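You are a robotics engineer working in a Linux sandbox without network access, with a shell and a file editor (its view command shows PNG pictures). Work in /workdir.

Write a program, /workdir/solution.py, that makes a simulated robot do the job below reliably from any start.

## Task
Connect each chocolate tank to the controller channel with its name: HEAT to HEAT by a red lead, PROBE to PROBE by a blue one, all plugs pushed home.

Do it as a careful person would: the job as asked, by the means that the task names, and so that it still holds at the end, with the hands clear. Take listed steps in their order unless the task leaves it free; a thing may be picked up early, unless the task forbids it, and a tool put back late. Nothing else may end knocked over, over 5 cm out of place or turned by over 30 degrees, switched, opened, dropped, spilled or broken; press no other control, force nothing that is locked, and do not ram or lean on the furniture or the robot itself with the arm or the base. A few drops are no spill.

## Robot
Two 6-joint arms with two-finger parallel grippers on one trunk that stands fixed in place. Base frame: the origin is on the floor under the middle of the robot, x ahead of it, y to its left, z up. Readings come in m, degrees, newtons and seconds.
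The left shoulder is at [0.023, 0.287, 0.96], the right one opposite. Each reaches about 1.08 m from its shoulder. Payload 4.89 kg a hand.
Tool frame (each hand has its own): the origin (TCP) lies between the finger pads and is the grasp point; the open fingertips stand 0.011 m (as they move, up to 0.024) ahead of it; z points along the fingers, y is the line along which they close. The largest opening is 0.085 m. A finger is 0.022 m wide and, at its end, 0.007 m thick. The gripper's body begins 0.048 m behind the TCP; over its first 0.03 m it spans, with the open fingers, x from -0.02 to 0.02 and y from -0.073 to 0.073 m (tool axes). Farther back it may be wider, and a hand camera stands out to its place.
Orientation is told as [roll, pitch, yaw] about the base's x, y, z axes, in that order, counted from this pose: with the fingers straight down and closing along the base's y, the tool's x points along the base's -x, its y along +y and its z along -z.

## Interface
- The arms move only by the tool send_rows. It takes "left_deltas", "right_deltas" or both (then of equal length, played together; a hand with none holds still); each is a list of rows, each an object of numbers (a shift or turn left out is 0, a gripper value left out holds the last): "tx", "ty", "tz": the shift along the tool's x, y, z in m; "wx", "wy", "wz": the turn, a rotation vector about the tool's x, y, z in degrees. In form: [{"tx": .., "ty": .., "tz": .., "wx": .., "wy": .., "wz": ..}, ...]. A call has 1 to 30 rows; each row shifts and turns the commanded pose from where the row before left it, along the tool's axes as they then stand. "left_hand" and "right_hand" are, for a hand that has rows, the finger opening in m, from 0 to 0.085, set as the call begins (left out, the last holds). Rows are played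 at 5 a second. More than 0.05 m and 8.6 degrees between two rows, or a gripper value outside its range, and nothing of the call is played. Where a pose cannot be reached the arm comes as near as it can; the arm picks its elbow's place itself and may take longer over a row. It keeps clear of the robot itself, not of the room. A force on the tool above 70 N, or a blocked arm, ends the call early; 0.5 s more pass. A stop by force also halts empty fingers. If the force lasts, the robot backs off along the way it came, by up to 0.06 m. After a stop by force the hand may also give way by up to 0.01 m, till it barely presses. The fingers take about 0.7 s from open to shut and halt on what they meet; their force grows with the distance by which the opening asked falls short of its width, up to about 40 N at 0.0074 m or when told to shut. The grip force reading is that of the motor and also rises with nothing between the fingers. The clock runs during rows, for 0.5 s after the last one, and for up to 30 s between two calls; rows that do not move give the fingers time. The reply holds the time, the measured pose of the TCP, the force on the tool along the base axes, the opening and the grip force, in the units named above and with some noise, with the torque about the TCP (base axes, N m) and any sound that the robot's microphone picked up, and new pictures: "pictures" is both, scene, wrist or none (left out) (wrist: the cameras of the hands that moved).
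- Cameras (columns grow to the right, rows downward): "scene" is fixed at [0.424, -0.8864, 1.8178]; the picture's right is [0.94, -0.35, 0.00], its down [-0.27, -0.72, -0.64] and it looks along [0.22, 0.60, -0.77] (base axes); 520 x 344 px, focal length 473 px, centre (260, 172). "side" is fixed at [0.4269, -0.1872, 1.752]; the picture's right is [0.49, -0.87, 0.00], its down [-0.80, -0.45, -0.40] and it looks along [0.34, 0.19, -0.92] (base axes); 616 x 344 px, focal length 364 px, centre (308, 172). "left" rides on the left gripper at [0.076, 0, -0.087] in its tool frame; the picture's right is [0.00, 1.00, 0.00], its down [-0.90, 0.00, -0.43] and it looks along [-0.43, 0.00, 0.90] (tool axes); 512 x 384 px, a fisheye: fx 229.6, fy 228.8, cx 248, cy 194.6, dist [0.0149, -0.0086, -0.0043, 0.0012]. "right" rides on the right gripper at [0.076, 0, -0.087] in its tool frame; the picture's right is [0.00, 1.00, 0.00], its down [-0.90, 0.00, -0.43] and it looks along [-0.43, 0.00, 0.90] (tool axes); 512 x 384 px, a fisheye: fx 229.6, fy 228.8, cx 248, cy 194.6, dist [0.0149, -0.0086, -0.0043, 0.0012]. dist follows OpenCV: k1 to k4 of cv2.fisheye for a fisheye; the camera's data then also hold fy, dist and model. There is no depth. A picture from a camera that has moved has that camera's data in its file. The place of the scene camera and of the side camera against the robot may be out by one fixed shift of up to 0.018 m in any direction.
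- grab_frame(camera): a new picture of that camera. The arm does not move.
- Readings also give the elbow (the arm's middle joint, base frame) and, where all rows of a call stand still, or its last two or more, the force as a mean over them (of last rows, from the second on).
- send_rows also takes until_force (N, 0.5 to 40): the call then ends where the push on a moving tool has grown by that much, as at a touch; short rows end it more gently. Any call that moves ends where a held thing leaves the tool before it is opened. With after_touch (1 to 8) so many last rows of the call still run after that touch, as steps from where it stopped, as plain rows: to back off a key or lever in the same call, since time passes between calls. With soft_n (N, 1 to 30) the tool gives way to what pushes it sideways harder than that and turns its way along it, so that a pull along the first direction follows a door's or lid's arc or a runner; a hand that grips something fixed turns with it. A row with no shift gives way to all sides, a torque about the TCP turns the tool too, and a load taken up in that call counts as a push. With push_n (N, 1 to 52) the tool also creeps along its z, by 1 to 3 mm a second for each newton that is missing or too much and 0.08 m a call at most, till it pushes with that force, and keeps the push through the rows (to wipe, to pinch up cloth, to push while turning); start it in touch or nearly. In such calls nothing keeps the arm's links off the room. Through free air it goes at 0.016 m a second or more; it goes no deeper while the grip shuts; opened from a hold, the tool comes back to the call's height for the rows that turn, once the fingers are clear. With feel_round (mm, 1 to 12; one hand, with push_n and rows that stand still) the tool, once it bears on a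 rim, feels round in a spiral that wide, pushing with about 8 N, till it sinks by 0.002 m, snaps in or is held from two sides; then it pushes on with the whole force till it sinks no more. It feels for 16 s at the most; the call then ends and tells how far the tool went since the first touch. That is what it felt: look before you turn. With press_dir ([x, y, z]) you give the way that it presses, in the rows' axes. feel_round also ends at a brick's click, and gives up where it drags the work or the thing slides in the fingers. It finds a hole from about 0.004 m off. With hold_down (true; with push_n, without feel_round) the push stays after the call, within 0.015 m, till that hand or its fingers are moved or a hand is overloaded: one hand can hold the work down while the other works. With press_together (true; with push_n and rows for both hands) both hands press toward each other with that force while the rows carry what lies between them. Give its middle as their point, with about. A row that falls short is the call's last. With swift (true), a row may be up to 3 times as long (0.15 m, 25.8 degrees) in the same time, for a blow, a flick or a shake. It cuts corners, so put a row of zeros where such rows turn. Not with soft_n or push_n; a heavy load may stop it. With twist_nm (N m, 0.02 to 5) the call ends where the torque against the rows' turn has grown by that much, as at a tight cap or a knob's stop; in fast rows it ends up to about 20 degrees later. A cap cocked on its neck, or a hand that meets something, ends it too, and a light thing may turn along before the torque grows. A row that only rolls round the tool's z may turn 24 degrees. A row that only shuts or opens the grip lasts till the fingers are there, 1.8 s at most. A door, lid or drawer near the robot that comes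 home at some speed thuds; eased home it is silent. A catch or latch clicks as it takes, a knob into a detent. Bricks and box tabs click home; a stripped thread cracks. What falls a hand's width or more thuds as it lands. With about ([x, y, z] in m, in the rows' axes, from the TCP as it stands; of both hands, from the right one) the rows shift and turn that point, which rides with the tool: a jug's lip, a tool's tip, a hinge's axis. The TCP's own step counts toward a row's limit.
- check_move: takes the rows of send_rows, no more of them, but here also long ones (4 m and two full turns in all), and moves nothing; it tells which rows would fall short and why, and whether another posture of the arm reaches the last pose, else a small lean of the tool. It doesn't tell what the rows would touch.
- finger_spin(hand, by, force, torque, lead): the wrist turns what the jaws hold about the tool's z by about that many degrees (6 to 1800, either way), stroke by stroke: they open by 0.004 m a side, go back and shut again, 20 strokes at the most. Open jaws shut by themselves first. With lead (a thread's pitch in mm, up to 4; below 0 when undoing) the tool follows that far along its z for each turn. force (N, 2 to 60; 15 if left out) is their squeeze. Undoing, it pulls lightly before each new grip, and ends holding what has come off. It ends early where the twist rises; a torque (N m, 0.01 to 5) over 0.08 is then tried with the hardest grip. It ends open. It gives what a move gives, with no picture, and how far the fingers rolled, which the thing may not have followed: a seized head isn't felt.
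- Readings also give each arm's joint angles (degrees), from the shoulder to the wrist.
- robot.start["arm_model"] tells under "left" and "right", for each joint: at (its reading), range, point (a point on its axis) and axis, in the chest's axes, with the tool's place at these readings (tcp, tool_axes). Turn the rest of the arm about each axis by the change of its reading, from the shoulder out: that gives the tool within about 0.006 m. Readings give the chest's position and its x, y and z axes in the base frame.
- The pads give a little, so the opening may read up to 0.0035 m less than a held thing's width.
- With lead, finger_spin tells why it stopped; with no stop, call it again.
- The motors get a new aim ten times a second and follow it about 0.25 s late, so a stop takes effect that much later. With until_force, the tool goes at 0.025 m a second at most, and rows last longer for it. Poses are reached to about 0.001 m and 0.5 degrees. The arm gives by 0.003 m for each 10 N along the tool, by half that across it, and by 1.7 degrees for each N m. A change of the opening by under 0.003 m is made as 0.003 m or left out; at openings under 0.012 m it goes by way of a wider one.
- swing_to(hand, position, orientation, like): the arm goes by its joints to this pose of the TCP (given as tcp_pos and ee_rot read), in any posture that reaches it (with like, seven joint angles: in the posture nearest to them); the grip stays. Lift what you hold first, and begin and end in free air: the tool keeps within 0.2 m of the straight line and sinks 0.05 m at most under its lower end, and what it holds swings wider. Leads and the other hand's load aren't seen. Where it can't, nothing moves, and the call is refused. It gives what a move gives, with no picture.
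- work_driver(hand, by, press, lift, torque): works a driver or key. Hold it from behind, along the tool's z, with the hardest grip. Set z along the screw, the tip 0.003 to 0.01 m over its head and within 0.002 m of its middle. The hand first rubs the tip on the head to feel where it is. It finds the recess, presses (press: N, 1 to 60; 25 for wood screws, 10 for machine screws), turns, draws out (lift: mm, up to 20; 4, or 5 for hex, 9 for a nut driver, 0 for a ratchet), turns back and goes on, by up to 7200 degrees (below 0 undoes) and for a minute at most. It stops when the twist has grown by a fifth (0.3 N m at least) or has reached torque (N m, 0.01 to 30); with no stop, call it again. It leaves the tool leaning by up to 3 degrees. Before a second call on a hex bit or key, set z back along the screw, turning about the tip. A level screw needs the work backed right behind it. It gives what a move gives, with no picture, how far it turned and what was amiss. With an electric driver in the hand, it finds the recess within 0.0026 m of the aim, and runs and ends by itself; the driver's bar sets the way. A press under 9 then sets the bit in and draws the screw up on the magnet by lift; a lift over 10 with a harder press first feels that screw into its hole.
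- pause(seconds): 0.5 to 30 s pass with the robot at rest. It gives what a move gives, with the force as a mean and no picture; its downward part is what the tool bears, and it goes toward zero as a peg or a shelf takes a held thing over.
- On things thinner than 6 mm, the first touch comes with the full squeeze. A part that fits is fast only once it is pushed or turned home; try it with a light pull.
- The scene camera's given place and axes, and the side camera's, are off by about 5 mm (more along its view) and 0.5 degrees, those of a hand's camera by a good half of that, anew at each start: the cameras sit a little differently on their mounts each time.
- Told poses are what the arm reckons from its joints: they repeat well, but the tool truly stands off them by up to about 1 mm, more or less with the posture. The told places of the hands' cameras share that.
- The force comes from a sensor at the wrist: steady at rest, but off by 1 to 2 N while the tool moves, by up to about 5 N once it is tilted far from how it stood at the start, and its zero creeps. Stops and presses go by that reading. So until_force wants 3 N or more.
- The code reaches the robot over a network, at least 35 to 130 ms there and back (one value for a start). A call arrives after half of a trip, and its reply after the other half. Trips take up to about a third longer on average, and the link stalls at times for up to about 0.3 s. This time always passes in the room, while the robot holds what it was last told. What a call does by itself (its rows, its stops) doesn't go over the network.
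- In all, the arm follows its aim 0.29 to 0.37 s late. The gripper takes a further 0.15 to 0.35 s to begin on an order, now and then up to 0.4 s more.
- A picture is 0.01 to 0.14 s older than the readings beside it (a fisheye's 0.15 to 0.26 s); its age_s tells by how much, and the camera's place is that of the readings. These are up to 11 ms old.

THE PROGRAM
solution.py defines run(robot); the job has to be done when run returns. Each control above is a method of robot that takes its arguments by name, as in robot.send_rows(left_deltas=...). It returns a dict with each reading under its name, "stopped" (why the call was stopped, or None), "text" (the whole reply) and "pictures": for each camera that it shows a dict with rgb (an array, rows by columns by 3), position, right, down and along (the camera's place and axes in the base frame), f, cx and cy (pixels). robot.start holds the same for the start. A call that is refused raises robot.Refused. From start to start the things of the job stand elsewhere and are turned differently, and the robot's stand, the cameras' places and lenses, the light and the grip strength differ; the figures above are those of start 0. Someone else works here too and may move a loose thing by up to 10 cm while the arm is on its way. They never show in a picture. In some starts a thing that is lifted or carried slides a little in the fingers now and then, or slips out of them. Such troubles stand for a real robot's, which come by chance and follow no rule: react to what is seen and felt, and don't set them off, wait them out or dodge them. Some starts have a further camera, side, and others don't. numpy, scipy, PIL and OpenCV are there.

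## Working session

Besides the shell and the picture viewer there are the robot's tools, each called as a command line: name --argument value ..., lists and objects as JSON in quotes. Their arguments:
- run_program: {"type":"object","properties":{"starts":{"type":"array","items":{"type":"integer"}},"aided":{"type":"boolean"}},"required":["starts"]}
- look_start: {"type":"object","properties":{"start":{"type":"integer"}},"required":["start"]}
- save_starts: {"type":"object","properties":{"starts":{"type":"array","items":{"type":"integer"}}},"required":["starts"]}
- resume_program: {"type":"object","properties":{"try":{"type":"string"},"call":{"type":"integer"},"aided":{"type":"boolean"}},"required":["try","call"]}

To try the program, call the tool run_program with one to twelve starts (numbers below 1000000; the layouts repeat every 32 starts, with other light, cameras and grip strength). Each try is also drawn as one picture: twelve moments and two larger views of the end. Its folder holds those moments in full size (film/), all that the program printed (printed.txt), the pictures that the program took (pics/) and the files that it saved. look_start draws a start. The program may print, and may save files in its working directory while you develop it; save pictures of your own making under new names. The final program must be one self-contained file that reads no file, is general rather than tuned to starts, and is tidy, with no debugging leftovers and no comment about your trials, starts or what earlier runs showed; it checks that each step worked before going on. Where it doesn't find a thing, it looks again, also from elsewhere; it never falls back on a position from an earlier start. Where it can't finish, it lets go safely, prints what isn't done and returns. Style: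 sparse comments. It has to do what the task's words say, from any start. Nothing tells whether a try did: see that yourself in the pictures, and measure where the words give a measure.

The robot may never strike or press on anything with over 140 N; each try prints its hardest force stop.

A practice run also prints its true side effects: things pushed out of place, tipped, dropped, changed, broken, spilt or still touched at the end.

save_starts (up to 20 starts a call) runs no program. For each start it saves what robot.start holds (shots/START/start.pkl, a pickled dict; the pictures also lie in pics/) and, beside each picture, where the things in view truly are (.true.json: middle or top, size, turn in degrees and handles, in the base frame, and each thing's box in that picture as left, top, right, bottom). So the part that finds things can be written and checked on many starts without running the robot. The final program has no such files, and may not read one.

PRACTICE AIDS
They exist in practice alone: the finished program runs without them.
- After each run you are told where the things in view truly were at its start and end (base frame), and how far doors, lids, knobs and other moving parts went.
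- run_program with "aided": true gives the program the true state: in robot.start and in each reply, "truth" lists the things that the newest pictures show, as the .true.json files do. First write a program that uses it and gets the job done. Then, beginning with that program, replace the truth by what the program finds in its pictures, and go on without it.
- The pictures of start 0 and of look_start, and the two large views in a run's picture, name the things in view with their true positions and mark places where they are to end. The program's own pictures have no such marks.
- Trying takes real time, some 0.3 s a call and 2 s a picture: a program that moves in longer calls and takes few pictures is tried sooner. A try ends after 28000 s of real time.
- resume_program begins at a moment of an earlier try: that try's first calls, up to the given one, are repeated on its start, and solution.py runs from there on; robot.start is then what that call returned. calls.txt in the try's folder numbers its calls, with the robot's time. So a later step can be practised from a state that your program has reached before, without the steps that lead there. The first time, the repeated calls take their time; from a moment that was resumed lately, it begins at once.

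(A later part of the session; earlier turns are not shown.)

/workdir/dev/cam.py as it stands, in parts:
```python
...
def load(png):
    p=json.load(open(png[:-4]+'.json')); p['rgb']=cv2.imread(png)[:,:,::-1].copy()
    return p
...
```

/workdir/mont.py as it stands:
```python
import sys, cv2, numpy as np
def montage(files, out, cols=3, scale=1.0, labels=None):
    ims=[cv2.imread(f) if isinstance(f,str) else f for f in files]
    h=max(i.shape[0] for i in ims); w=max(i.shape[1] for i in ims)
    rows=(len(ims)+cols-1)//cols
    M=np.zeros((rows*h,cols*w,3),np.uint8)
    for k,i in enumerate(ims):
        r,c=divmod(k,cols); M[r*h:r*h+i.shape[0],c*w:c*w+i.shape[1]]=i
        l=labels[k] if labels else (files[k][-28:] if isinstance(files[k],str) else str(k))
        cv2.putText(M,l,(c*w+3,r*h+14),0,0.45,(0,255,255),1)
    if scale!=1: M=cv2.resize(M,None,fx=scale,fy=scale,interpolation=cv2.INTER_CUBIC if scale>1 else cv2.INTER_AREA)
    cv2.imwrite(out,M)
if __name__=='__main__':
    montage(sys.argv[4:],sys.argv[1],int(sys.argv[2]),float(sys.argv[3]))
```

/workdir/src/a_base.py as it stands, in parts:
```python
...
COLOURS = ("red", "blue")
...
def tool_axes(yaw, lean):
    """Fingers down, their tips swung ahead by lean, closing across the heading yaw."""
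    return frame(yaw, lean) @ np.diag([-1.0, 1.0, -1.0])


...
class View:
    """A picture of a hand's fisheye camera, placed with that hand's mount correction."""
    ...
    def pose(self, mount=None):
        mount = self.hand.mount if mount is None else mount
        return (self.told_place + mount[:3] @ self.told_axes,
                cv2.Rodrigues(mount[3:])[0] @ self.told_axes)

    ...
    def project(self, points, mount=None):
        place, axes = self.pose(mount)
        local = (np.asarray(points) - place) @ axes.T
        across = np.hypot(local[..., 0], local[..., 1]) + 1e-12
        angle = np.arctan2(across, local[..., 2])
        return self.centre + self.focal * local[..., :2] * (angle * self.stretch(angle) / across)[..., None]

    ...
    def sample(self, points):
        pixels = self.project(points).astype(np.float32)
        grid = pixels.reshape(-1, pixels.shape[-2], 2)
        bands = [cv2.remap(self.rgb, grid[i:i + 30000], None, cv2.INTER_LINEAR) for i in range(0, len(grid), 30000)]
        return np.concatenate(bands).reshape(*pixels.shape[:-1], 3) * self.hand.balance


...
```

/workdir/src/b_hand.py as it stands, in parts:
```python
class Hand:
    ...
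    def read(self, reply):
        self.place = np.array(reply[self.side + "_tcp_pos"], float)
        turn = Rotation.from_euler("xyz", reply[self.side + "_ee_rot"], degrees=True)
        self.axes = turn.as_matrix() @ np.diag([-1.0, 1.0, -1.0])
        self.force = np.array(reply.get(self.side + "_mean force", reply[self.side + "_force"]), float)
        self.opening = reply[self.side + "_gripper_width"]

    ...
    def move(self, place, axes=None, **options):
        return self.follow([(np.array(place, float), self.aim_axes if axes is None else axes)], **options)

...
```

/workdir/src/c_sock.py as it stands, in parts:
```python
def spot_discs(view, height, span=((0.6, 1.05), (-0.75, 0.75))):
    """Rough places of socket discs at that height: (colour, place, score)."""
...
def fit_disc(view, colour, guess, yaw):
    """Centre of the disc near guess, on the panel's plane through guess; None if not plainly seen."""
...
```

View /workdir/tmp/a.png

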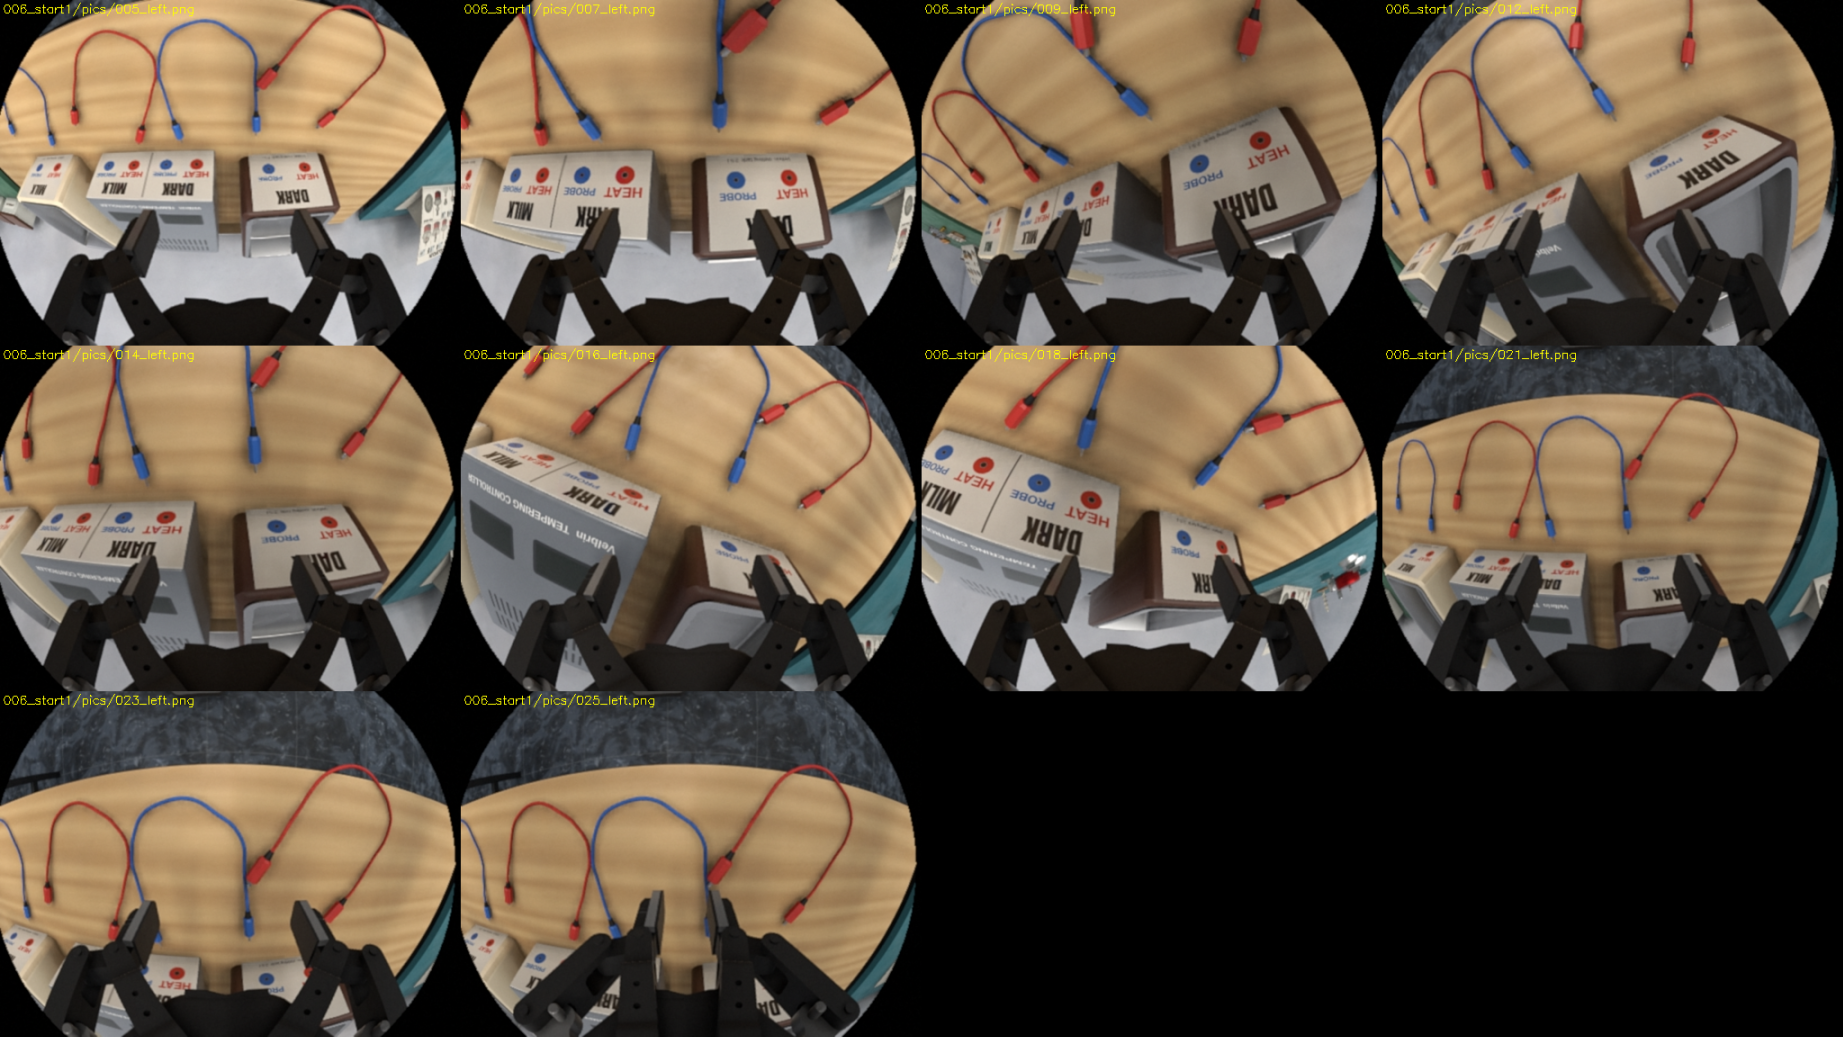

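```bash
cd /workdir; cat > dev/off.py <<'E'
import pickle,time,glob,json,sys,os
sys.path.insert(0,'/workdir')
from mont import montage
for f in sorted(glob.glob('/workdir/src/[a-y]_*.py')): exec(compile(open(f).read(),f,'exec'))
np.set_printoptions(precision=2,suppress=True,linewidth=200)
class FH:
    def __init__(s,side): s.side=side; s.sign=1 if side=='left' else -1; s.mount=np.zeros(6); s.balance=np.ones(3,np.float32)
def views(run):
    H={k:FH(k) for k in('left','right')}; out=[]
    for e in pickle.load(open(f'/workdir/runs/{run}/views.pkl','rb')):
        h=H[e['side']]; h.place,h.axes,h.opening=e['place'],e['axes'],e['opening']
        v=View(e['pic'],h); v.tag=e['tag']; v.e=e; out.append(v)
    return H,out
def truth(s):
    th={}
    for f in glob.glob(f'/workdir/shots/{s%32}/pics/*.true.json'):
        for t in json.load(open(f))['things']: th[(t['name'],tuple(t['centre']))]=t
    return list(th.values())
E
cat > dev/t1.py <<'E'
exec(open('/workdir/dev/off.py').read())
def ba(h,obs,P):
    n=len(P)
    def res(x):
        m=np.concatenate([x[:3]/1000,x[3:6]/1000]); X=x[6:].reshape(-1,3)/1000
        return np.concatenate([(v.project(X[i],m)-uv)/0.3 for v,i,uv in obs]+[x[:3]/3,x[3:6]/5])
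    f=optimize.least_squares(res,np.concatenate([h.mount*1000,np.ravel(P)*1000]),loss='soft_l1')
    return f
RES={}
for s in [1,2,3,4,6,8,9,12,17,18,26,30]:
    H,V=views(f'006_start{s}')
    for side,h in H.items():
        vs=[v for v in V if v.hand is h and v.tag in('far','cal')]
        D=sorted(spot_discs(vs[0],0.777),key=lambda d:-h.sign*d[1][1])[:6]
        P=np.array([d[1] for d in D])
        for it in range(2):
            obs=[]
            for v in vs:
                for i,d in enumerate(D):
                    to=P[i]-v.pose()[0]
                    if to[0]/np.linalg.norm(to)<0.45: continue
                    a,b=P[i//2*2],P[i//2*2+1]; yaw=np.arctan(-(a[0]-b[0])/(a[1]-b[1]))
                    c=fit_disc(v,d[0],P[i],yaw)
                    if c is not None: obs.append((v,i,v.project(c)))
            f=ba(h,obs,P); h.mount=f.x[:6]/1000; P=f.x[6:].reshape(-1,3)/1000
        sd=np.sqrt(np.diag(np.linalg.pinv(f.jac.T@f.jac)))[:6]
        print(s,side,len(obs),'rms %.2f'%(np.sqrt(np.mean(f.fun[:-6]**2))*.3),f.x[:6],'sd',sd[:3],'z',(P[:,2]-0.777)*1000,'sp',np.linalg.norm(np.diff(P,axis=0),axis=1)[[0,2,3,4]]*1000)
        RES[s,side]=(h.mount,P[::h.sign])
    print('     L-R',((RES[s,'left'][1][2:]-RES[s,'right'][1][:4])*1000).mean(0))
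pickle.dump(RES,open('/workdir/tmp/ba.pkl','wb'))
E
python3 dev/t1.py
```

```text
1 left 15 rms 0.39 [ 0.11 -0.9  -1.35  0.31  1.02 -7.44] sd [0.98 1.26 2.3 ] z [    1.76     1.28     1.4      0.97 -2426.53     1.54] sp [  68.96   55.17 4152.43 4108.55]
1 right 25 rms 0.31 [ 0.95 -0.24  1.65 -2.87 -3.67  2.25] sd [0.76 0.96 1.47] z [-0.97 -1.04 -1.03  0.19 -0.18 -0.05] sp [69.84 55.63 63.69 55.76]
     L-R [ 730.12 -402.   -605.39]
2 left 29 rms 0.27 [-2.26 -1.49  3.02 -0.31 -5.42  1.72] sd [0.67 0.86 1.19] z [-1.68 -1.58 -1.53 -1.53 -1.46 -1.63] sp [69.75 56.02 64.1  56.41]
2 right 28 rms 0.10 [2.09 0.27 0.5  3.88 4.1  2.31] sd [0.66 0.81 1.11] z [-1.03 -1.36 -1.69 -1.91 -1.84 -1.84] sp [69.65 56.1  64.05 55.73]
     L-R [ 1.81 -1.18  0.28]
3 left 29 rms 0.18 [ -1.39   1.78   0.05   5.71 -12.6    2.85] sd [0.61 0.78 1.4 ] z [-0.07  0.32  0.9   1.28  1.73  1.83] sp [70.74 55.88 63.53 55.42]
3 right 30 rms 0.25 [ 2.57 -0.75 -3.35  6.8   9.57 -1.34] sd [0.72 0.92 1.79] z [-2.58 -2.38 -2.02 -1.97 -1.82 -1.44] sp [70.38 56.17 64.2  55.7 ]
     L-R [ 1.58 -1.    3.24]
4 left 27 rms 0.21 [ 1.73 -1.13 -7.88  0.09 -6.97  5.61] sd [0.84 1.03 1.23] z [ 0.24  0.07 -0.4  -0.54 -0.95 -1.63] sp [70.44 56.34 64.5  56.94]
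4 right 27 rms 0.12 [-0.91  3.64  1.57 -0.74  8.23  3.51] sd [0.63 0.81 1.34] z [ 0.28 -0.03 -0.86 -1.3  -1.43 -1.33] sp [69.52 56.21 64.24 55.89]
     L-R [-0.47 -2.    0.35]
6 left 21 rms 0.26 [-0.28  5.18 -7.   -2.92 -4.09  0.32] sd [1.05 1.03 2.08] z [2.76 2.4  2.19 1.95 1.68 2.13] sp [70.57 56.38 64.6  55.34]
6 right 26 rms 0.16 [-0.83 -1.04 -0.49  1.86  5.52 -5.54] sd [0.65 0.93 1.34] z [-3.17 -3.02 -2.54 -2.48 -2.19 -2.73] sp [69.74 55.91 63.91 56.53]
     L-R [ 1.12 -2.02  4.47]
8 left 23 rms 0.15 [  1.01   2.34  -3.06 -11.21  -5.12   3.98] sd [0.84 1.03 1.47] z [-2.79 -2.56 -2.32 -2.23 -2.09 -2.4 ] sp [71.12 56.3  64.04 56.47]
8 right 26 rms 0.21 [ 1.82 -0.46  1.9  -0.35  5.35 -4.53] sd [0.58 0.86 1.4 ] z [-2.04 -1.71 -0.65 -0.43  0.04 -0.2 ] sp [70.08 55.87 63.66 56.27]
     L-R [-1.21 -1.6  -1.95]
9 left 27 rms 0.12 [-1.53  1.79 -0.64 -3.21  0.23 -2.18] sd [0.61 0.79 1.24] z [ 1.35  1.05  0.57  0.39  0.16 -0.08] sp [70.03 55.99 64.12 56.05]
9 right 29 rms 0.27 [  1.06  -1.71  -2.61  -1.59   1.39 -20.02] sd [0.71 1.01 1.36] z [-5.07 -4.   -1.93 -1.07  0.17  1.13] sp [70.49 55.9  63.5  55.21]
     L-R [-0.37 -2.15  0.68]
12 left 8 rms 0.25 [-2.15  1.54 -0.1   2.19 -1.9   2.07] sd [1.37 1.74 2.1 ] z [-133.38   -8.34   -0.42   -0.27 -109.32    0.72] sp [237.77  58.28 224.99 180.24]
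12 right 17 rms 0.23 [ 2.19 -0.98  3.51  7.93 -1.3  -0.51] sd [0.92 1.23 1.93] z [-0.47 -0.39 -0.7  -1.89 -1.93  0.  ] sp [69.1  57.07 65.34 51.04]
     L-R [ 32.53 -26.45 -26.19]
17 left 15 rms 0.29 [-0.39  2.3  -1.7   2.85 -5.62  4.51] sd [1.36 1.43 1.96] z [ -0.18   0.64   0.21   0.6  -53.99   0.78] sp [ 70.95  56.55 137.21  87.65]
17 right 23 rms 0.21 [1.43 0.05 0.27 2.74 0.8  0.8 ] sd [0.81 0.97 1.85] z [    0.6      0.57     0.74     0.63     0.86 -1916.65] sp [  69.51   55.85   63.96 3615.22]
     L-R [-538.49 -523.21  465.51]
18 left 15 rms 0.23 [-3.66  1.11 -3.34 -1.72 -7.9  -1.45] sd [0.91 1.17 2.77] z [  -2.19   -1.91   -1.71   -1.87 -179.93   -1.95] sp [ 70.49  55.67 338.53 290.83]
18 right 18 rms 0.26 [ 2.95 -2.42  3.23  0.83 -0.16 -0.5 ] sd [0.82 1.34 1.77] z [   -1.4     -0.21     0.29 -5730.95     1.43     0.  ] sp [  70.2  9415.45 9403.08   57.53]
     L-R [-1781.8   -345.71  1385.95]
26 left 30 rms 0.51 [ -1.42   2.27  -1.18   1.66  -4.1  -13.47] sd [0.62 0.87 1.28] z [ 0.77 -0.15 -0.73 -1.33 -1.31 -1.67] sp [69.42 55.16 62.06 54.1 ]
26 right 14 rms 0.24 [ 3.69  1.6  -0.09  2.66  2.5   1.65] sd [1.03 1.39 1.96] z [  0.51   0.52  -0.    -0.13   0.41 106.02] sp [ 70.18  56.11  65.35 182.65]
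     L-R [ 33.8   29.93 -27.83]
30 left 28 rms 0.17 [-1.33 -2.01  3.18  0.06 -6.61  5.6 ] sd [0.77 0.87 1.19] z [0.08 0.08 0.13 0.22 0.38 0.18] sp [70.9  56.58 64.43 56.59]
30 right 29 rms 0.27 [-2.3  -0.5  -0.82 -1.18 -1.17  1.61] sd [0.6  0.87 1.31] z [ 0.79  0.18 -0.58 -0.77 -0.93 -0.58] sp [69.56 56.19 64.07 55.29]
     L-R [3.39 1.06 0.94]/workdir/dev/t1.py:26: RuntimeWarning: invalid value encountered in sqrt
  sd=np.sqrt(np.diag(np.linalg.pinv(f.jac.T@f.jac)))[:6]
```

```bash
cd /workdir; cat > dev/t2.py <<'E'
exec(open('/workdir/dev/off.py').read())
RES=pickle.load(open('/workdir/tmp/ba.pkl','rb'))
ims=[];lab=[]
for s,side in [(9,'right'),(1,'right'),(30,'right'),(12,'left'),(18,'right')]:
    H,V=views(f'006_start{s}'); h=H[side]; h.mount,P=RES[s,side]; P=P[::h.sign]
    if s in(12,18):
        h.mount=np.zeros(6); P=np.array([d[1] for d in sorted(spot_discs([v for v in V if v.hand is h][0],0.777),key=lambda d:-h.sign*d[1][1])[:6]])
    for v in [v for v in V if v.hand is h and v.tag in('far','cal')]:
        o=[]
        for i,p in enumerate(P):
            col=COLOURS[(i+(side=='right'))%2]
            c=fit_disc(v,col,p,0)
            o.append('     -      ' if c is None else '%5.1f,%5.1f '%tuple(v.project(c)-v.project(p)))
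        if s not in(12,18): print(s,v.e['pic']['age_s'],' '.join(o))
        g=np.mgrid[-100:100,-100:100].transpose(1,2,0)*0.0002
        ims.append(v.sample(P[2]+g@np.array([[0,0,-1],[0,-1,0]]))[...,::-1].astype(np.uint8)); lab.append(str(s))
montage(ims,'/workdir/tmp/a.png',7,1,lab)
E
python3 dev/t2.py
```

```text
9 0.219   0.1,  0.1   -0.0, -0.0   -0.2, -0.0   -0.1, -0.0    0.1, -0.1    0.3, -0.1 
9 0.211   0.1, -0.0   -0.3,  0.1   -0.9,  0.2   -0.8,  0.2   -0.7,  0.1   -0.3,  0.1 
9 0.221  -0.4, -0.2   -0.0, -0.2    0.0, -0.2    0.0, -0.1   -0.0, -0.1   -0.3, -0.1 
9 0.23      -            -        -0.5, -0.2   -0.7, -0.0   -0.8,  0.3       -      
9 0.226  -0.1,  0.4    0.1,  0.4    0.3,  0.4    0.4,  0.2    0.3,  0.2    0.4,  0.1 
9 0.203      -            -        -0.7, -1.2       -            -            -      
9 0.222  -0.1, -0.2    0.0, -0.2    0.2, -0.2    0.1, -0.4    0.1, -0.3    0.1, -0.5 
1 0.165   0.1,  0.1   -0.0,  0.1   -0.1,  0.2       -        -0.1,  0.1       -      
1 0.168   0.4,  0.5    0.6,  0.6    0.7,  0.7    0.2,  0.2    0.3,  0.1       -      
1 0.168  -0.6, -0.2   -0.4, -0.3    0.0, -0.1    0.0, -0.2    0.1, -0.1   -0.0,  0.0 
1 0.181      -            -         0.9,  0.0       -            -            -      
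1 0.181   0.3,  0.0    0.2,  0.0   -0.1, -0.1   -0.5,  0.1   -0.1, -0.0       -      
1 0.181      -         0.4, -0.1       -            -            -            -      
1 0.161  -0.3, -0.2   -0.3, -0.3   -0.2, -0.4       -        -0.4, -0.6       -      
30 0.225   0.1,  0.4    0.1,  0.2   -0.0,  0.1   -0.1, -0.1    0.1, -0.1    0.2, -0.2 
30 0.219   0.8, -0.5    0.9, -0.3    0.5,  0.0    0.3,  0.1    0.1,  0.1   -0.1,  0.0 
30 0.234  -0.8,  0.1   -0.6,  0.1   -0.2,  0.0   -0.1,  0.1   -0.0,  0.1   -0.1,  0.1 
30 0.239   0.5, -0.5   -0.0, -0.8   -0.4, -0.9   -0.2, -0.9   -0.1, -0.8       -      
30 0.221  -0.1,  0.3   -0.1,  0.1    0.0, -0.0    0.1, -0.0    0.1, -0.1    0.2, -0.0 
30 0.226  -0.2,  1.4   -0.2,  1.0   -0.1,  0.5       -            -            -      
30 0.231   0.1, -0.1   -0.0, -0.1   -0.2, -0.1   -0.4, -0.1   -0.4, -0.0       -      
```

View /workdir/tmp/a.png

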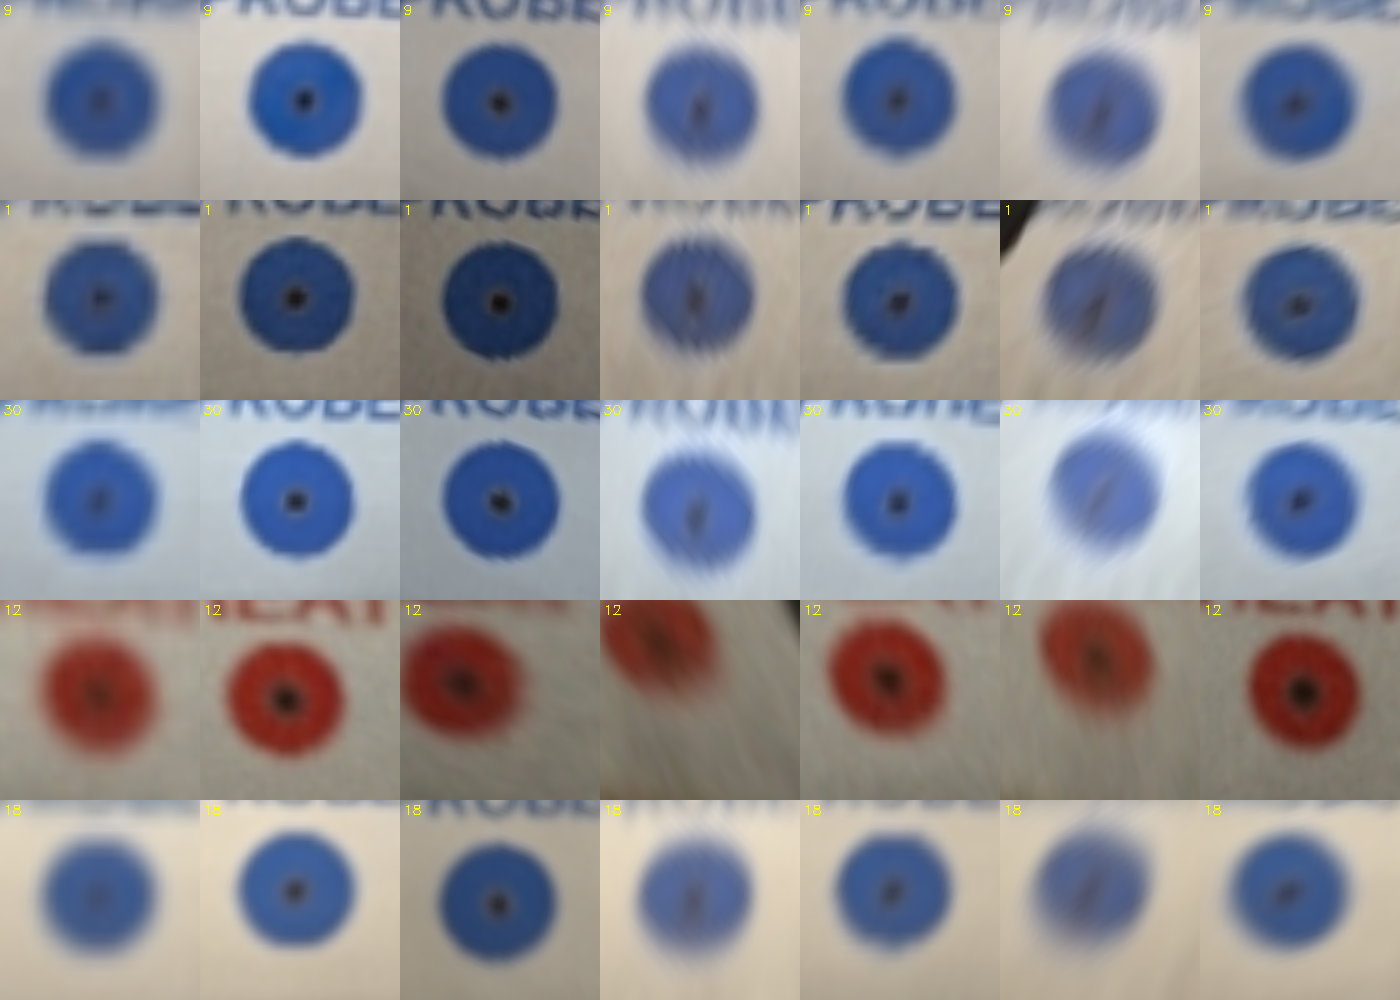

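```bash
cd /workdir; cat > dev/t3.py <<'E'
exec(open('/workdir/dev/off.py').read())
RES=pickle.load(open('/workdir/tmp/ba.pkl','rb'))
ims=[];lab=[]
for s,side in [(9,'left'),(2,'right')]:
    H,V=views(f'006_start{s}'); h=H[side]; h.mount,P=RES[s,side]
    for v in [v for v in V if v.hand is h and v.tag=='fingers']:
        K=5; x0,y0=(140,190)
        im=cv2.resize(np.clip(v.rgb[y0:y0+90,x0:x0+220,::-1]*1.5,0,255).astype(np.uint8),None,fx=K*0.8,fy=K*0.8,interpolation=cv2.INTER_CUBIC); K*=0.8
        w=v.opening/2; tip=0.011 if w>0.04 else 0.0238
        for sg in(1,-1):
            for x,y,z in itertools.product((0.011,-0.011),(w,w+0.007),(tip,tip-0.02)):
                u=v.project(v.tool_place+v.tool_axes@[x,sg*y,z]); cv2.circle(im,(int((u[0]+.5-x0)*K),int((u[1]+.5-y0)*K)),2,(0,255,0),-1)
        ims.append(im); lab.append(str(v.opening))
montage(ims,'/workdir/tmp/a.png',2,1,lab)
print(v.tool_axes.T@(v.told_place-v.tool_place), v.told_axes@v.tool_axes)
E
python3 dev/t3.py
```

```text
[ 0.08  0.   -0.09] [[-0.    1.    0.  ]
 [-0.9  -0.   -0.43]
 [-0.43 -0.    0.9 ]]
```

View /workdir/tmp/a.png

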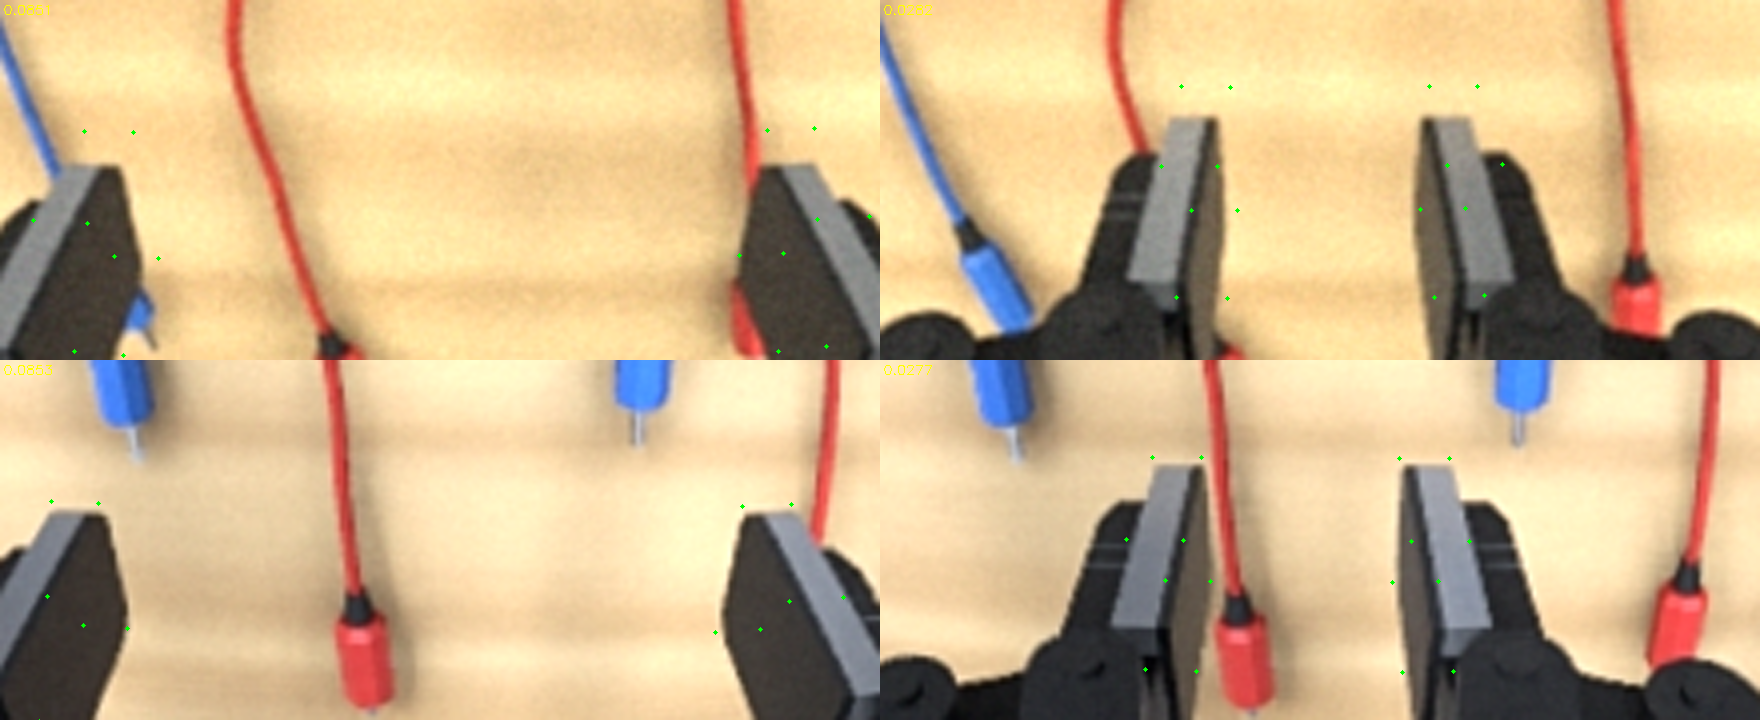

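```bash
cd /workdir; cat > dev/e4.py <<'E'

import pickle
LOG=[]
def keep(h,tag):
    r=h.robot.grab_frame(camera=h.side); v=View(r['pictures'][h.side],h)
    LOG.append(dict(tag=tag,side=h.side,pic=r['pictures'][h.side],place=h.place,axes=h.axes,opening=h.opening))
    pickle.dump(LOG,open('views.pkl','wb')); return v
def run(robot):
    H=[Hand(robot,'left'),Hand(robot,'right')]
    for h in H: h.move([0.6,h.sign*0.40-0.05,1.03])
    for h in H:
        h.move([0.68,h.sign*0.14-0.05,0.96],tool_axes(0,np.radians(30)),rest=3)
        v=keep(h,'far')
        D=sorted(spot_discs(v,0.777),key=lambda d:-h.sign*d[1][1])
        T=np.mean([d[1] for d in D[:4]],0)
        for yaw,lean,dist in [(0,42,.22),(-35,28,.23),(0,15,.25),(35,28,.23)]:
            R=tool_axes(np.radians(yaw),np.radians(lean))
            along=R@np.array([-0.43,0,0.9]); cam=T-dist*along
            p=cam-R@np.array([0.076,0,-0.087]); p[2]=max(p[2],0.82)
            r=h.move(p,R,rest=3)
            keep(h,'cal')
        R=tool_axes(0,np.radians(15))
        for k in (0,2):
            M=np.mean([d[1] for d in D[k:k+2]],0)
            h.move(M+[-0.05,0,0.075],R,rest=3); keep(h,'cal')
        h.move([0.72,T[1],0.96],tool_axes(0,0),rest=3); keep(h,'over')
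        h.move([0.66,T[1],0.86],tool_axes(0,0),rest=3); keep(h,'fingers')
        h.move([0.6,h.sign*0.40-0.05,1.03],tool_axes(0,0))
E
cat src/a_base.py src/b_hand.py src/c_sock.py dev/e4.py > solution.py
```

```text
(no output)
```

run_program --starts '[1,2,3,4,9,12,17,18,27,30]'

```text
start 1: the program ran to its end; ended at 54 s after 40 calls; force stops 0; side effects: none; picture: runs/007_start1/film.png
truly, at the start (base frame, m): red lead middle [0.641, 0.257, 0.743]; red plug middle [0.766, 0.26, 0.747], turned -120.0 degrees; red plug middle [0.701, 0.147, 0.747], turned -120.0 degrees; blue lead middle [0.686, 0.064, 0.743]; blue plug middle [0.786, 0.142, 0.746], turned -83.0 degrees; blue plug middle [0.802, 0.013, 0.746], turned -83.0 degrees; red lead middle [0.679, -0.066, 0.743]; red plug middle [0.804, -0.056, 0.747], turned -117.0 degrees; red plug middle [0.745, -0.172, 0.747], turned -117.0 degrees; blue lead middle [0.67, -0.289, 0.743]; blue plug middle [0.796, -0.276, 0.746], turned -115.0 degrees; blue plug middle [0.741, -0.394, 0.746], turned -115.0 degrees
truly, at the end (base frame, m): red lead middle [0.641, 0.257, 0.743]; red plug middle [0.766, 0.26, 0.747], turned -120.0 degrees; red plug middle [0.701, 0.147, 0.747], turned -120.0 degrees; blue lead middle [0.686, 0.064, 0.743]; blue plug middle [0.786, 0.142, 0.746], turned -83.0 degrees; blue plug middle [0.802, 0.013, 0.746], turned -83.0 degrees; red lead middle [0.679, -0.066, 0.743]; red plug middle [0.804, -0.056, 0.747], turned -117.0 degrees; red plug middle [0.745, -0.172, 0.747], turned -117.0 degrees; blue lead middle [0.67, -0.289, 0.743]; blue plug middle [0.796, -0.276, 0.746], turned -115.0 degrees; blue plug middle [0.741, -0.394, 0.746], turned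 -115.0 degrees

start 2: the program ran to its end; ended at 60 s after 40 calls; force stops 0; side effects: none; picture: runs/007_start2/film.png
truly, at the start (base frame, m): red lead middle [0.638, 0.199, 0.743]; red plug middle [0.733, 0.281, 0.747], turned -80.0 degrees; red plug middle [0.754, 0.153, 0.747], turned -80.0 degrees; blue lead middle [0.676, 0.019, 0.743]; blue plug middle [0.79, 0.075, 0.746], turned -95.0 degrees; blue plug middle [0.78, -0.055, 0.746], turned -95.0 degrees; red lead middle [0.68, -0.178, 0.743]; red plug middle [0.783, -0.106, 0.747], turned -86.0 degrees; red plug middle [0.791, -0.236, 0.747], turned -86.0 degrees; blue lead middle [0.587, -0.234, 0.74]; blue plug middle [0.693, -0.165, 0.747], turned -87.0 degrees; blue plug middle [0.699, -0.295, 0.746], turned -87.0 degrees
truly, at the end (base frame, m): red lead middle [0.638, 0.199, 0.743]; red plug middle [0.733, 0.281, 0.747], turned -80.0 degrees; red plug middle [0.754, 0.153, 0.747], turned -80.0 degrees; blue lead middle [0.676, 0.019, 0.743]; blue plug middle [0.79, 0.075, 0.746], turned -95.0 degrees; blue plug middle [0.78, -0.055, 0.746], turned -95.0 degrees; red lead middle [0.68, -0.178, 0.743]; red plug middle [0.783, -0.106, 0.747], turned -86.0 degrees; red plug middle [0.791, -0.236, 0.747], turned -86.0 degrees; blue lead middle [0.587, -0.234, 0.74]; blue plug middle [0.693, -0.165, 0.747], turned -87.0 degrees; blue plug middle [0.699, -0.295, 0.746], turned -87.0 degrees

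start 3: the program ran to its end; ended at 57 s after 40 calls; force stops 0; side effects: none; picture: runs/007_start3/film.png
truly, at the start (base frame, m): red lead middle [0.679, 0.295, 0.743]; red plug middle [0.8, 0.329, 0.747], turned -105.0 degrees; red plug middle [0.766, 0.204, 0.747], turned -105.0 degrees; blue lead middle [0.706, 0.003, 0.743]; blue plug middle [0.788, 0.1, 0.746], turned -74.0 degrees; blue plug middle [0.833, -0.036, 0.746], turned -75.0 degrees; red lead middle [0.66, 0.032, 0.745]; red plug middle [0.788, 0.034, 0.747], turned -116.0 degrees; red plug middle [0.722, -0.072, 0.748], turned -118.0 degrees; blue lead middle [0.694, -0.203, 0.743]; blue plug middle [0.816, -0.168, 0.746], turned -105.0 degrees; blue plug middle [0.783, -0.294, 0.746], turned -105.0 degrees
truly, at the end (base frame, m): red lead middle [0.679, 0.295, 0.743]; red plug middle [0.8, 0.329, 0.747], turned -105.0 degrees; red plug middle [0.766, 0.204, 0.747], turned -105.0 degrees; blue lead middle [0.706, 0.003, 0.743]; blue plug middle [0.788, 0.1, 0.746], turned -74.0 degrees; blue plug middle [0.833, -0.036, 0.746], turned -75.0 degrees; red lead middle [0.66, 0.032, 0.745]; red plug middle [0.788, 0.034, 0.747], turned -116.0 degrees; red plug middle [0.722, -0.072, 0.748], turned -118.0 degrees; blue lead middle [0.694, -0.203, 0.743]; blue plug middle [0.816, -0.168, 0.746], turned -105.0 degrees; blue plug middle [0.783, -0.294, 0.746], turned -105.0 degrees

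start 4: the program ran to its end; ended at 57 s after 40 calls; force stops 0; side effects: none; picture: runs/007_start4/film.png
truly, at the start (base frame, m): red lead middle [0.639, 0.209, 0.744]; red plug middle [0.703, 0.32, 0.747], turned -61.0 degrees; red plug middle [0.758, 0.206, 0.748], turned -57.0 degrees; blue lead middle [0.684, 0.085, 0.745]; blue plug middle [0.786, 0.153, 0.746], turned -89.0 degrees; blue plug middle [0.799, 0.027, 0.746], turned -86.0 degrees; red lead middle [0.673, -0.071, 0.743]; red plug middle [0.781, -0.007, 0.747], turned -91.0 degrees; red plug middle [0.779, -0.137, 0.747], turned -91.0 degrees; blue lead middle [0.637, -0.303, 0.743]; blue plug middle [0.75, -0.245, 0.746], turned -93.0 degrees; blue plug middle [0.742, -0.374, 0.746], turned -93.0 degrees
truly, at the end (base frame, m): red lead middle [0.639, 0.209, 0.744]; red plug middle [0.703, 0.32, 0.747], turned -61.0 degrees; red plug middle [0.758, 0.206, 0.748], turned -57.0 degrees; blue lead middle [0.684, 0.085, 0.745]; blue plug middle [0.786, 0.153, 0.746], turned -89.0 degrees; blue plug middle [0.799, 0.027, 0.746], turned -86.0 degrees; red lead middle [0.673, -0.071, 0.743]; red plug middle [0.781, -0.007, 0.747], turned -91.0 degrees; red plug middle [0.779, -0.137, 0.747], turned -91.0 degrees; blue lead middle [0.637, -0.303, 0.743]; blue plug middle [0.75, -0.245, 0.746], turned -93.0 degrees; blue plug middle [0.742, -0.374, 0.746], turned -93.0 degrees

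start 9: the program ran to its end; ended at 57 s after 40 calls; force stops 0; side effects: none; picture: runs/007_start9/film.png
truly, at the start (base frame, m): red lead middle [0.708, 0.121, 0.743]; red plug middle [0.799, 0.207, 0.747], turned -78.0 degrees; red plug middle [0.826, 0.08, 0.747], turned -78.0 degrees; blue lead middle [0.699, -0.078, 0.743]; blue plug middle [0.789, 0.012, 0.746], turned -76.0 degrees; blue plug middle [0.821, -0.114, 0.746], turned -76.0 degrees; red lead middle [0.672, -0.169, 0.744]; red plug middle [0.734, -0.06, 0.747], turned -61.0 degrees; red plug middle [0.797, -0.174, 0.747], turned -61.0 degrees; blue lead middle [0.683, -0.364, 0.743]; blue plug middle [0.797, -0.309, 0.746], turned -95.0 degrees; blue plug middle [0.786, -0.439, 0.746], turned -95.0 degrees; milk chocolate tank middle [1.035, -0.322, 0.803], turned -95.0 degrees
truly, at the end (base frame, m): red lead middle [0.708, 0.121, 0.743]; red plug middle [0.799, 0.207, 0.747], turned -78.0 degrees; red plug middle [0.826, 0.08, 0.747], turned -78.0 degrees; blue lead middle [0.699, -0.078, 0.743]; blue plug middle [0.789, 0.012, 0.746], turned -76.0 degrees; blue plug middle [0.821, -0.114, 0.746], turned -76.0 degrees; red lead middle [0.672, -0.169, 0.744]; red plug middle [0.734, -0.06, 0.747], turned -61.0 degrees; red plug middle [0.797, -0.174, 0.747], turned -61.0 degrees; blue lead middle [0.683, -0.364, 0.743]; blue plug middle [0.797, -0.309, 0.746], turned -95.0 degrees; blue plug middle [0.786, -0.439, 0.746], turned -95.0 degrees

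start 12: the program ran to its end; ended at 57 s after 40 calls; force stops 0; side effects: none; picture: runs/007_start12/film.png
truly, at the start (base frame, m): red lead middle [0.691, 0.34, 0.743]; red plug middle [0.814, 0.363, 0.747], turned -111.0 degrees; red plug middle [0.768, 0.241, 0.747], turned -111.0 degrees; blue lead middle [0.7, -0.054, 0.743]; blue plug middle [0.809, 0.011, 0.746], turned -90.0 degrees; blue plug middle [0.81, -0.119, 0.746], turned -90.0 degrees; red lead middle [0.68, -0.125, 0.744]; red plug middle [0.791, -0.076, 0.747], turned -100.0 degrees; red plug middle [0.782, -0.207, 0.747], turned -98.0 degrees; blue lead middle [0.661, -0.357, 0.743]; blue plug middle [0.741, -0.257, 0.746], turned -69.0 degrees; blue plug middle [0.787, -0.379, 0.746], turned -69.0 degrees
truly, at the end (base frame, m): red lead middle [0.691, 0.34, 0.743]; red plug middle [0.814, 0.363, 0.747], turned -111.0 degrees; red plug middle [0.768, 0.241, 0.747], turned -111.0 degrees; blue lead middle [0.7, -0.054, 0.743]; blue plug middle [0.809, 0.011, 0.746], turned -90.0 degrees; blue plug middle [0.81, -0.119, 0.746], turned -90.0 degrees; red lead middle [0.68, -0.125, 0.744]; red plug middle [0.791, -0.076, 0.747], turned -100.0 degrees; red plug middle [0.782, -0.207, 0.747], turned -98.0 degrees; blue lead middle [0.661, -0.357, 0.743]; blue plug middle [0.741, -0.257, 0.746], turned -69.0 degrees; blue plug middle [0.787, -0.379, 0.746], turned -69.0 degrees

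start 17: the program ran to its end; ended at 57 s after 40 calls; force stops 0; side effects: none; picture: runs/007_start17/film.png
truly, at the start (base frame, m): red lead middle [0.622, 0.274, 0.743]; red plug middle [0.725, 0.344, 0.747], turned -87.0 degrees; red plug middle [0.732, 0.215, 0.747], turned -87.0 degrees; blue lead middle [0.691, 0.142, 0.743]; blue plug middle [0.804, 0.215, 0.746], turned -94.0 degrees; blue plug middle [0.795, 0.086, 0.746], turned -94.0 degrees; red lead middle [0.654, -0.062, 0.743]; red plug middle [0.778, -0.043, 0.747], turned -112.0 degrees; red plug middle [0.729, -0.163, 0.747], turned -112.0 degrees; blue lead middle [0.696, -0.288, 0.743]; blue plug middle [0.803, -0.22, 0.746], turned -88.0 degrees; blue plug middle [0.808, -0.35, 0.746], turned -88.0 degrees
truly, at the end (base frame, m): red lead middle [0.622, 0.274, 0.743]; red plug middle [0.725, 0.344, 0.747], turned -87.0 degrees; red plug middle [0.732, 0.215, 0.747], turned -87.0 degrees; blue lead middle [0.691, 0.142, 0.743]; blue plug middle [0.804, 0.215, 0.746], turned -94.0 degrees; blue plug middle [0.795, 0.086, 0.746], turned -94.0 degrees; red lead middle [0.654, -0.062, 0.743]; red plug middle [0.778, -0.043, 0.747], turned -112.0 degrees; red plug middle [0.729, -0.163, 0.747], turned -112.0 degrees; blue lead middle [0.696, -0.288, 0.743]; blue plug middle [0.803, -0.22, 0.746], turned -88.0 degrees; blue plug middle [0.808, -0.35, 0.746], turned -88.0 degrees

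start 18: the program ran to its end; ended at 54 s after 40 calls; force stops 0; side effects: none; picture: runs/007_start18/film.png
truly, at the start (base frame, m): red lead middle [0.66, 0.253, 0.743]; red plug middle [0.777, 0.298, 0.747], turned -100.0 degrees; red plug middle [0.755, 0.17, 0.747], turned -100.0 degrees; blue lead middle [0.659, -0.097, 0.744]; blue plug middle [0.756, -0.013, 0.746], turned -80.0 degrees; blue plug middle [0.779, -0.141, 0.746], turned -80.0 degrees; red lead middle [0.667, -0.165, 0.743]; red plug middle [0.761, -0.082, 0.747], turned -80.0 degrees; red plug middle [0.784, -0.21, 0.747], turned -80.0 degrees; blue lead middle [0.698, -0.391, 0.743]; blue plug middle [0.814, -0.338, 0.746], turned -96.0 degrees; blue plug middle [0.8, -0.467, 0.746], turned -96.0 degrees
truly, at the end (base frame, m): red lead middle [0.66, 0.253, 0.743]; red plug middle [0.777, 0.298, 0.747], turned -100.0 degrees; red plug middle [0.755, 0.17, 0.747], turned -100.0 degrees; blue lead middle [0.659, -0.097, 0.744]; blue plug middle [0.756, -0.013, 0.746], turned -80.0 degrees; blue plug middle [0.779, -0.141, 0.746], turned -80.0 degrees; red lead middle [0.667, -0.165, 0.743]; red plug middle [0.761, -0.082, 0.747], turned -80.0 degrees; red plug middle [0.784, -0.21, 0.747], turned -80.0 degrees; blue lead middle [0.698, -0.391, 0.743]; blue plug middle [0.814, -0.338, 0.746], turned -96.0 degrees; blue plug middle [0.8, -0.467, 0.746], turned -96.0 degrees

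start 27: the program ran to its end; ended at 57 s after 40 calls; force stops 0; side effects: none; picture: runs/007_start27/film.png
truly, at the start (base frame, m): red lead middle [0.656, 0.254, 0.743]; red plug middle [0.781, 0.259, 0.747], turned -119.0 degrees; red plug middle [0.718, 0.145, 0.747], turned -119.0 degrees; blue lead middle [0.66, -0.05, 0.744]; blue plug middle [0.766, 0.021, 0.746], turned -87.0 degrees; blue plug middle [0.772, -0.109, 0.746], turned -86.0 degrees; red lead middle [0.686, -0.135, 0.743]; red plug middle [0.782, -0.055, 0.747], turned -81.0 degrees; red plug middle [0.802, -0.183, 0.747], turned -81.0 degrees; blue lead middle [0.634, -0.281, 0.743]; blue plug middle [0.697, -0.17, 0.746], turned -60.0 degrees; blue plug middle [0.762, -0.283, 0.746], turned -60.0 degrees; milk chocolate tank middle [1.036, -0.313, 0.803], turned -94.0 degrees
truly, at the end (base frame, m): red lead middle [0.656, 0.254, 0.743]; red plug middle [0.781, 0.259, 0.747], turned -119.0 degrees; red plug middle [0.718, 0.145, 0.747], turned -119.0 degrees; blue lead middle [0.66, -0.05, 0.744]; blue plug middle [0.766, 0.021, 0.746], turned -87.0 degrees; blue plug middle [0.772, -0.109, 0.746], turned -86.0 degrees; red lead middle [0.686, -0.135, 0.743]; red plug middle [0.782, -0.055, 0.747], turned -81.0 degrees; red plug middle [0.802, -0.183, 0.747], turned -81.0 degrees; blue lead middle [0.634, -0.281, 0.743]; blue plug middle [0.697, -0.17, 0.746], turned -60.0 degrees; blue plug middle [0.762, -0.283, 0.746], turned -60.0 degrees

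start 30: the program ran to its end; ended at 55 s after 40 calls; force stops 0; side effects: none; picture: runs/007_start30/film.png
truly, at the start (base frame, m): red lead middle [0.68, 0.347, 0.743]; red plug middle [0.802, 0.376, 0.747], turned -108.0 degrees; red plug middle [0.763, 0.252, 0.747], turned -108.0 degrees; blue lead middle [0.659, 0.115, 0.743]; blue plug middle [0.757, 0.196, 0.746], turned -81.0 degrees; blue plug middle [0.777, 0.067, 0.746], turned -81.0 degrees; red lead middle [0.688, -0.058, 0.743]; red plug middle [0.797, 0.004, 0.747], turned -92.0 degrees; red plug middle [0.793, -0.126, 0.747], turned -92.0 degrees; blue lead middle [0.677, -0.244, 0.743]; blue plug middle [0.804, -0.237, 0.746], turned -118.0 degrees; blue plug middle [0.744, -0.353, 0.746], turned -118.0 degrees; milk chocolate tank middle [1.028, -0.263, 0.803], turned -88.0 degrees
truly, at the end (base frame, m): red lead middle [0.68, 0.347, 0.743]; red plug middle [0.802, 0.376, 0.747], turned -108.0 degrees; red plug middle [0.763, 0.252, 0.747], turned -108.0 degrees; blue lead middle [0.659, 0.115, 0.743]; blue plug middle [0.757, 0.196, 0.746], turned -81.0 degrees; blue plug middle [0.777, 0.067, 0.746], turned -81.0 degrees; red lead middle [0.688, -0.058, 0.743]; red plug middle [0.797, 0.004, 0.747], turned -92.0 degrees; red plug middle [0.793, -0.126, 0.747], turned -92.0 degrees; blue lead middle [0.677, -0.244, 0.743]; blue plug middle [0.804, -0.237, 0.746], turned -118.0 degrees; blue plug middle [0.744, -0.353, 0.746], turned -118.0 degrees
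```

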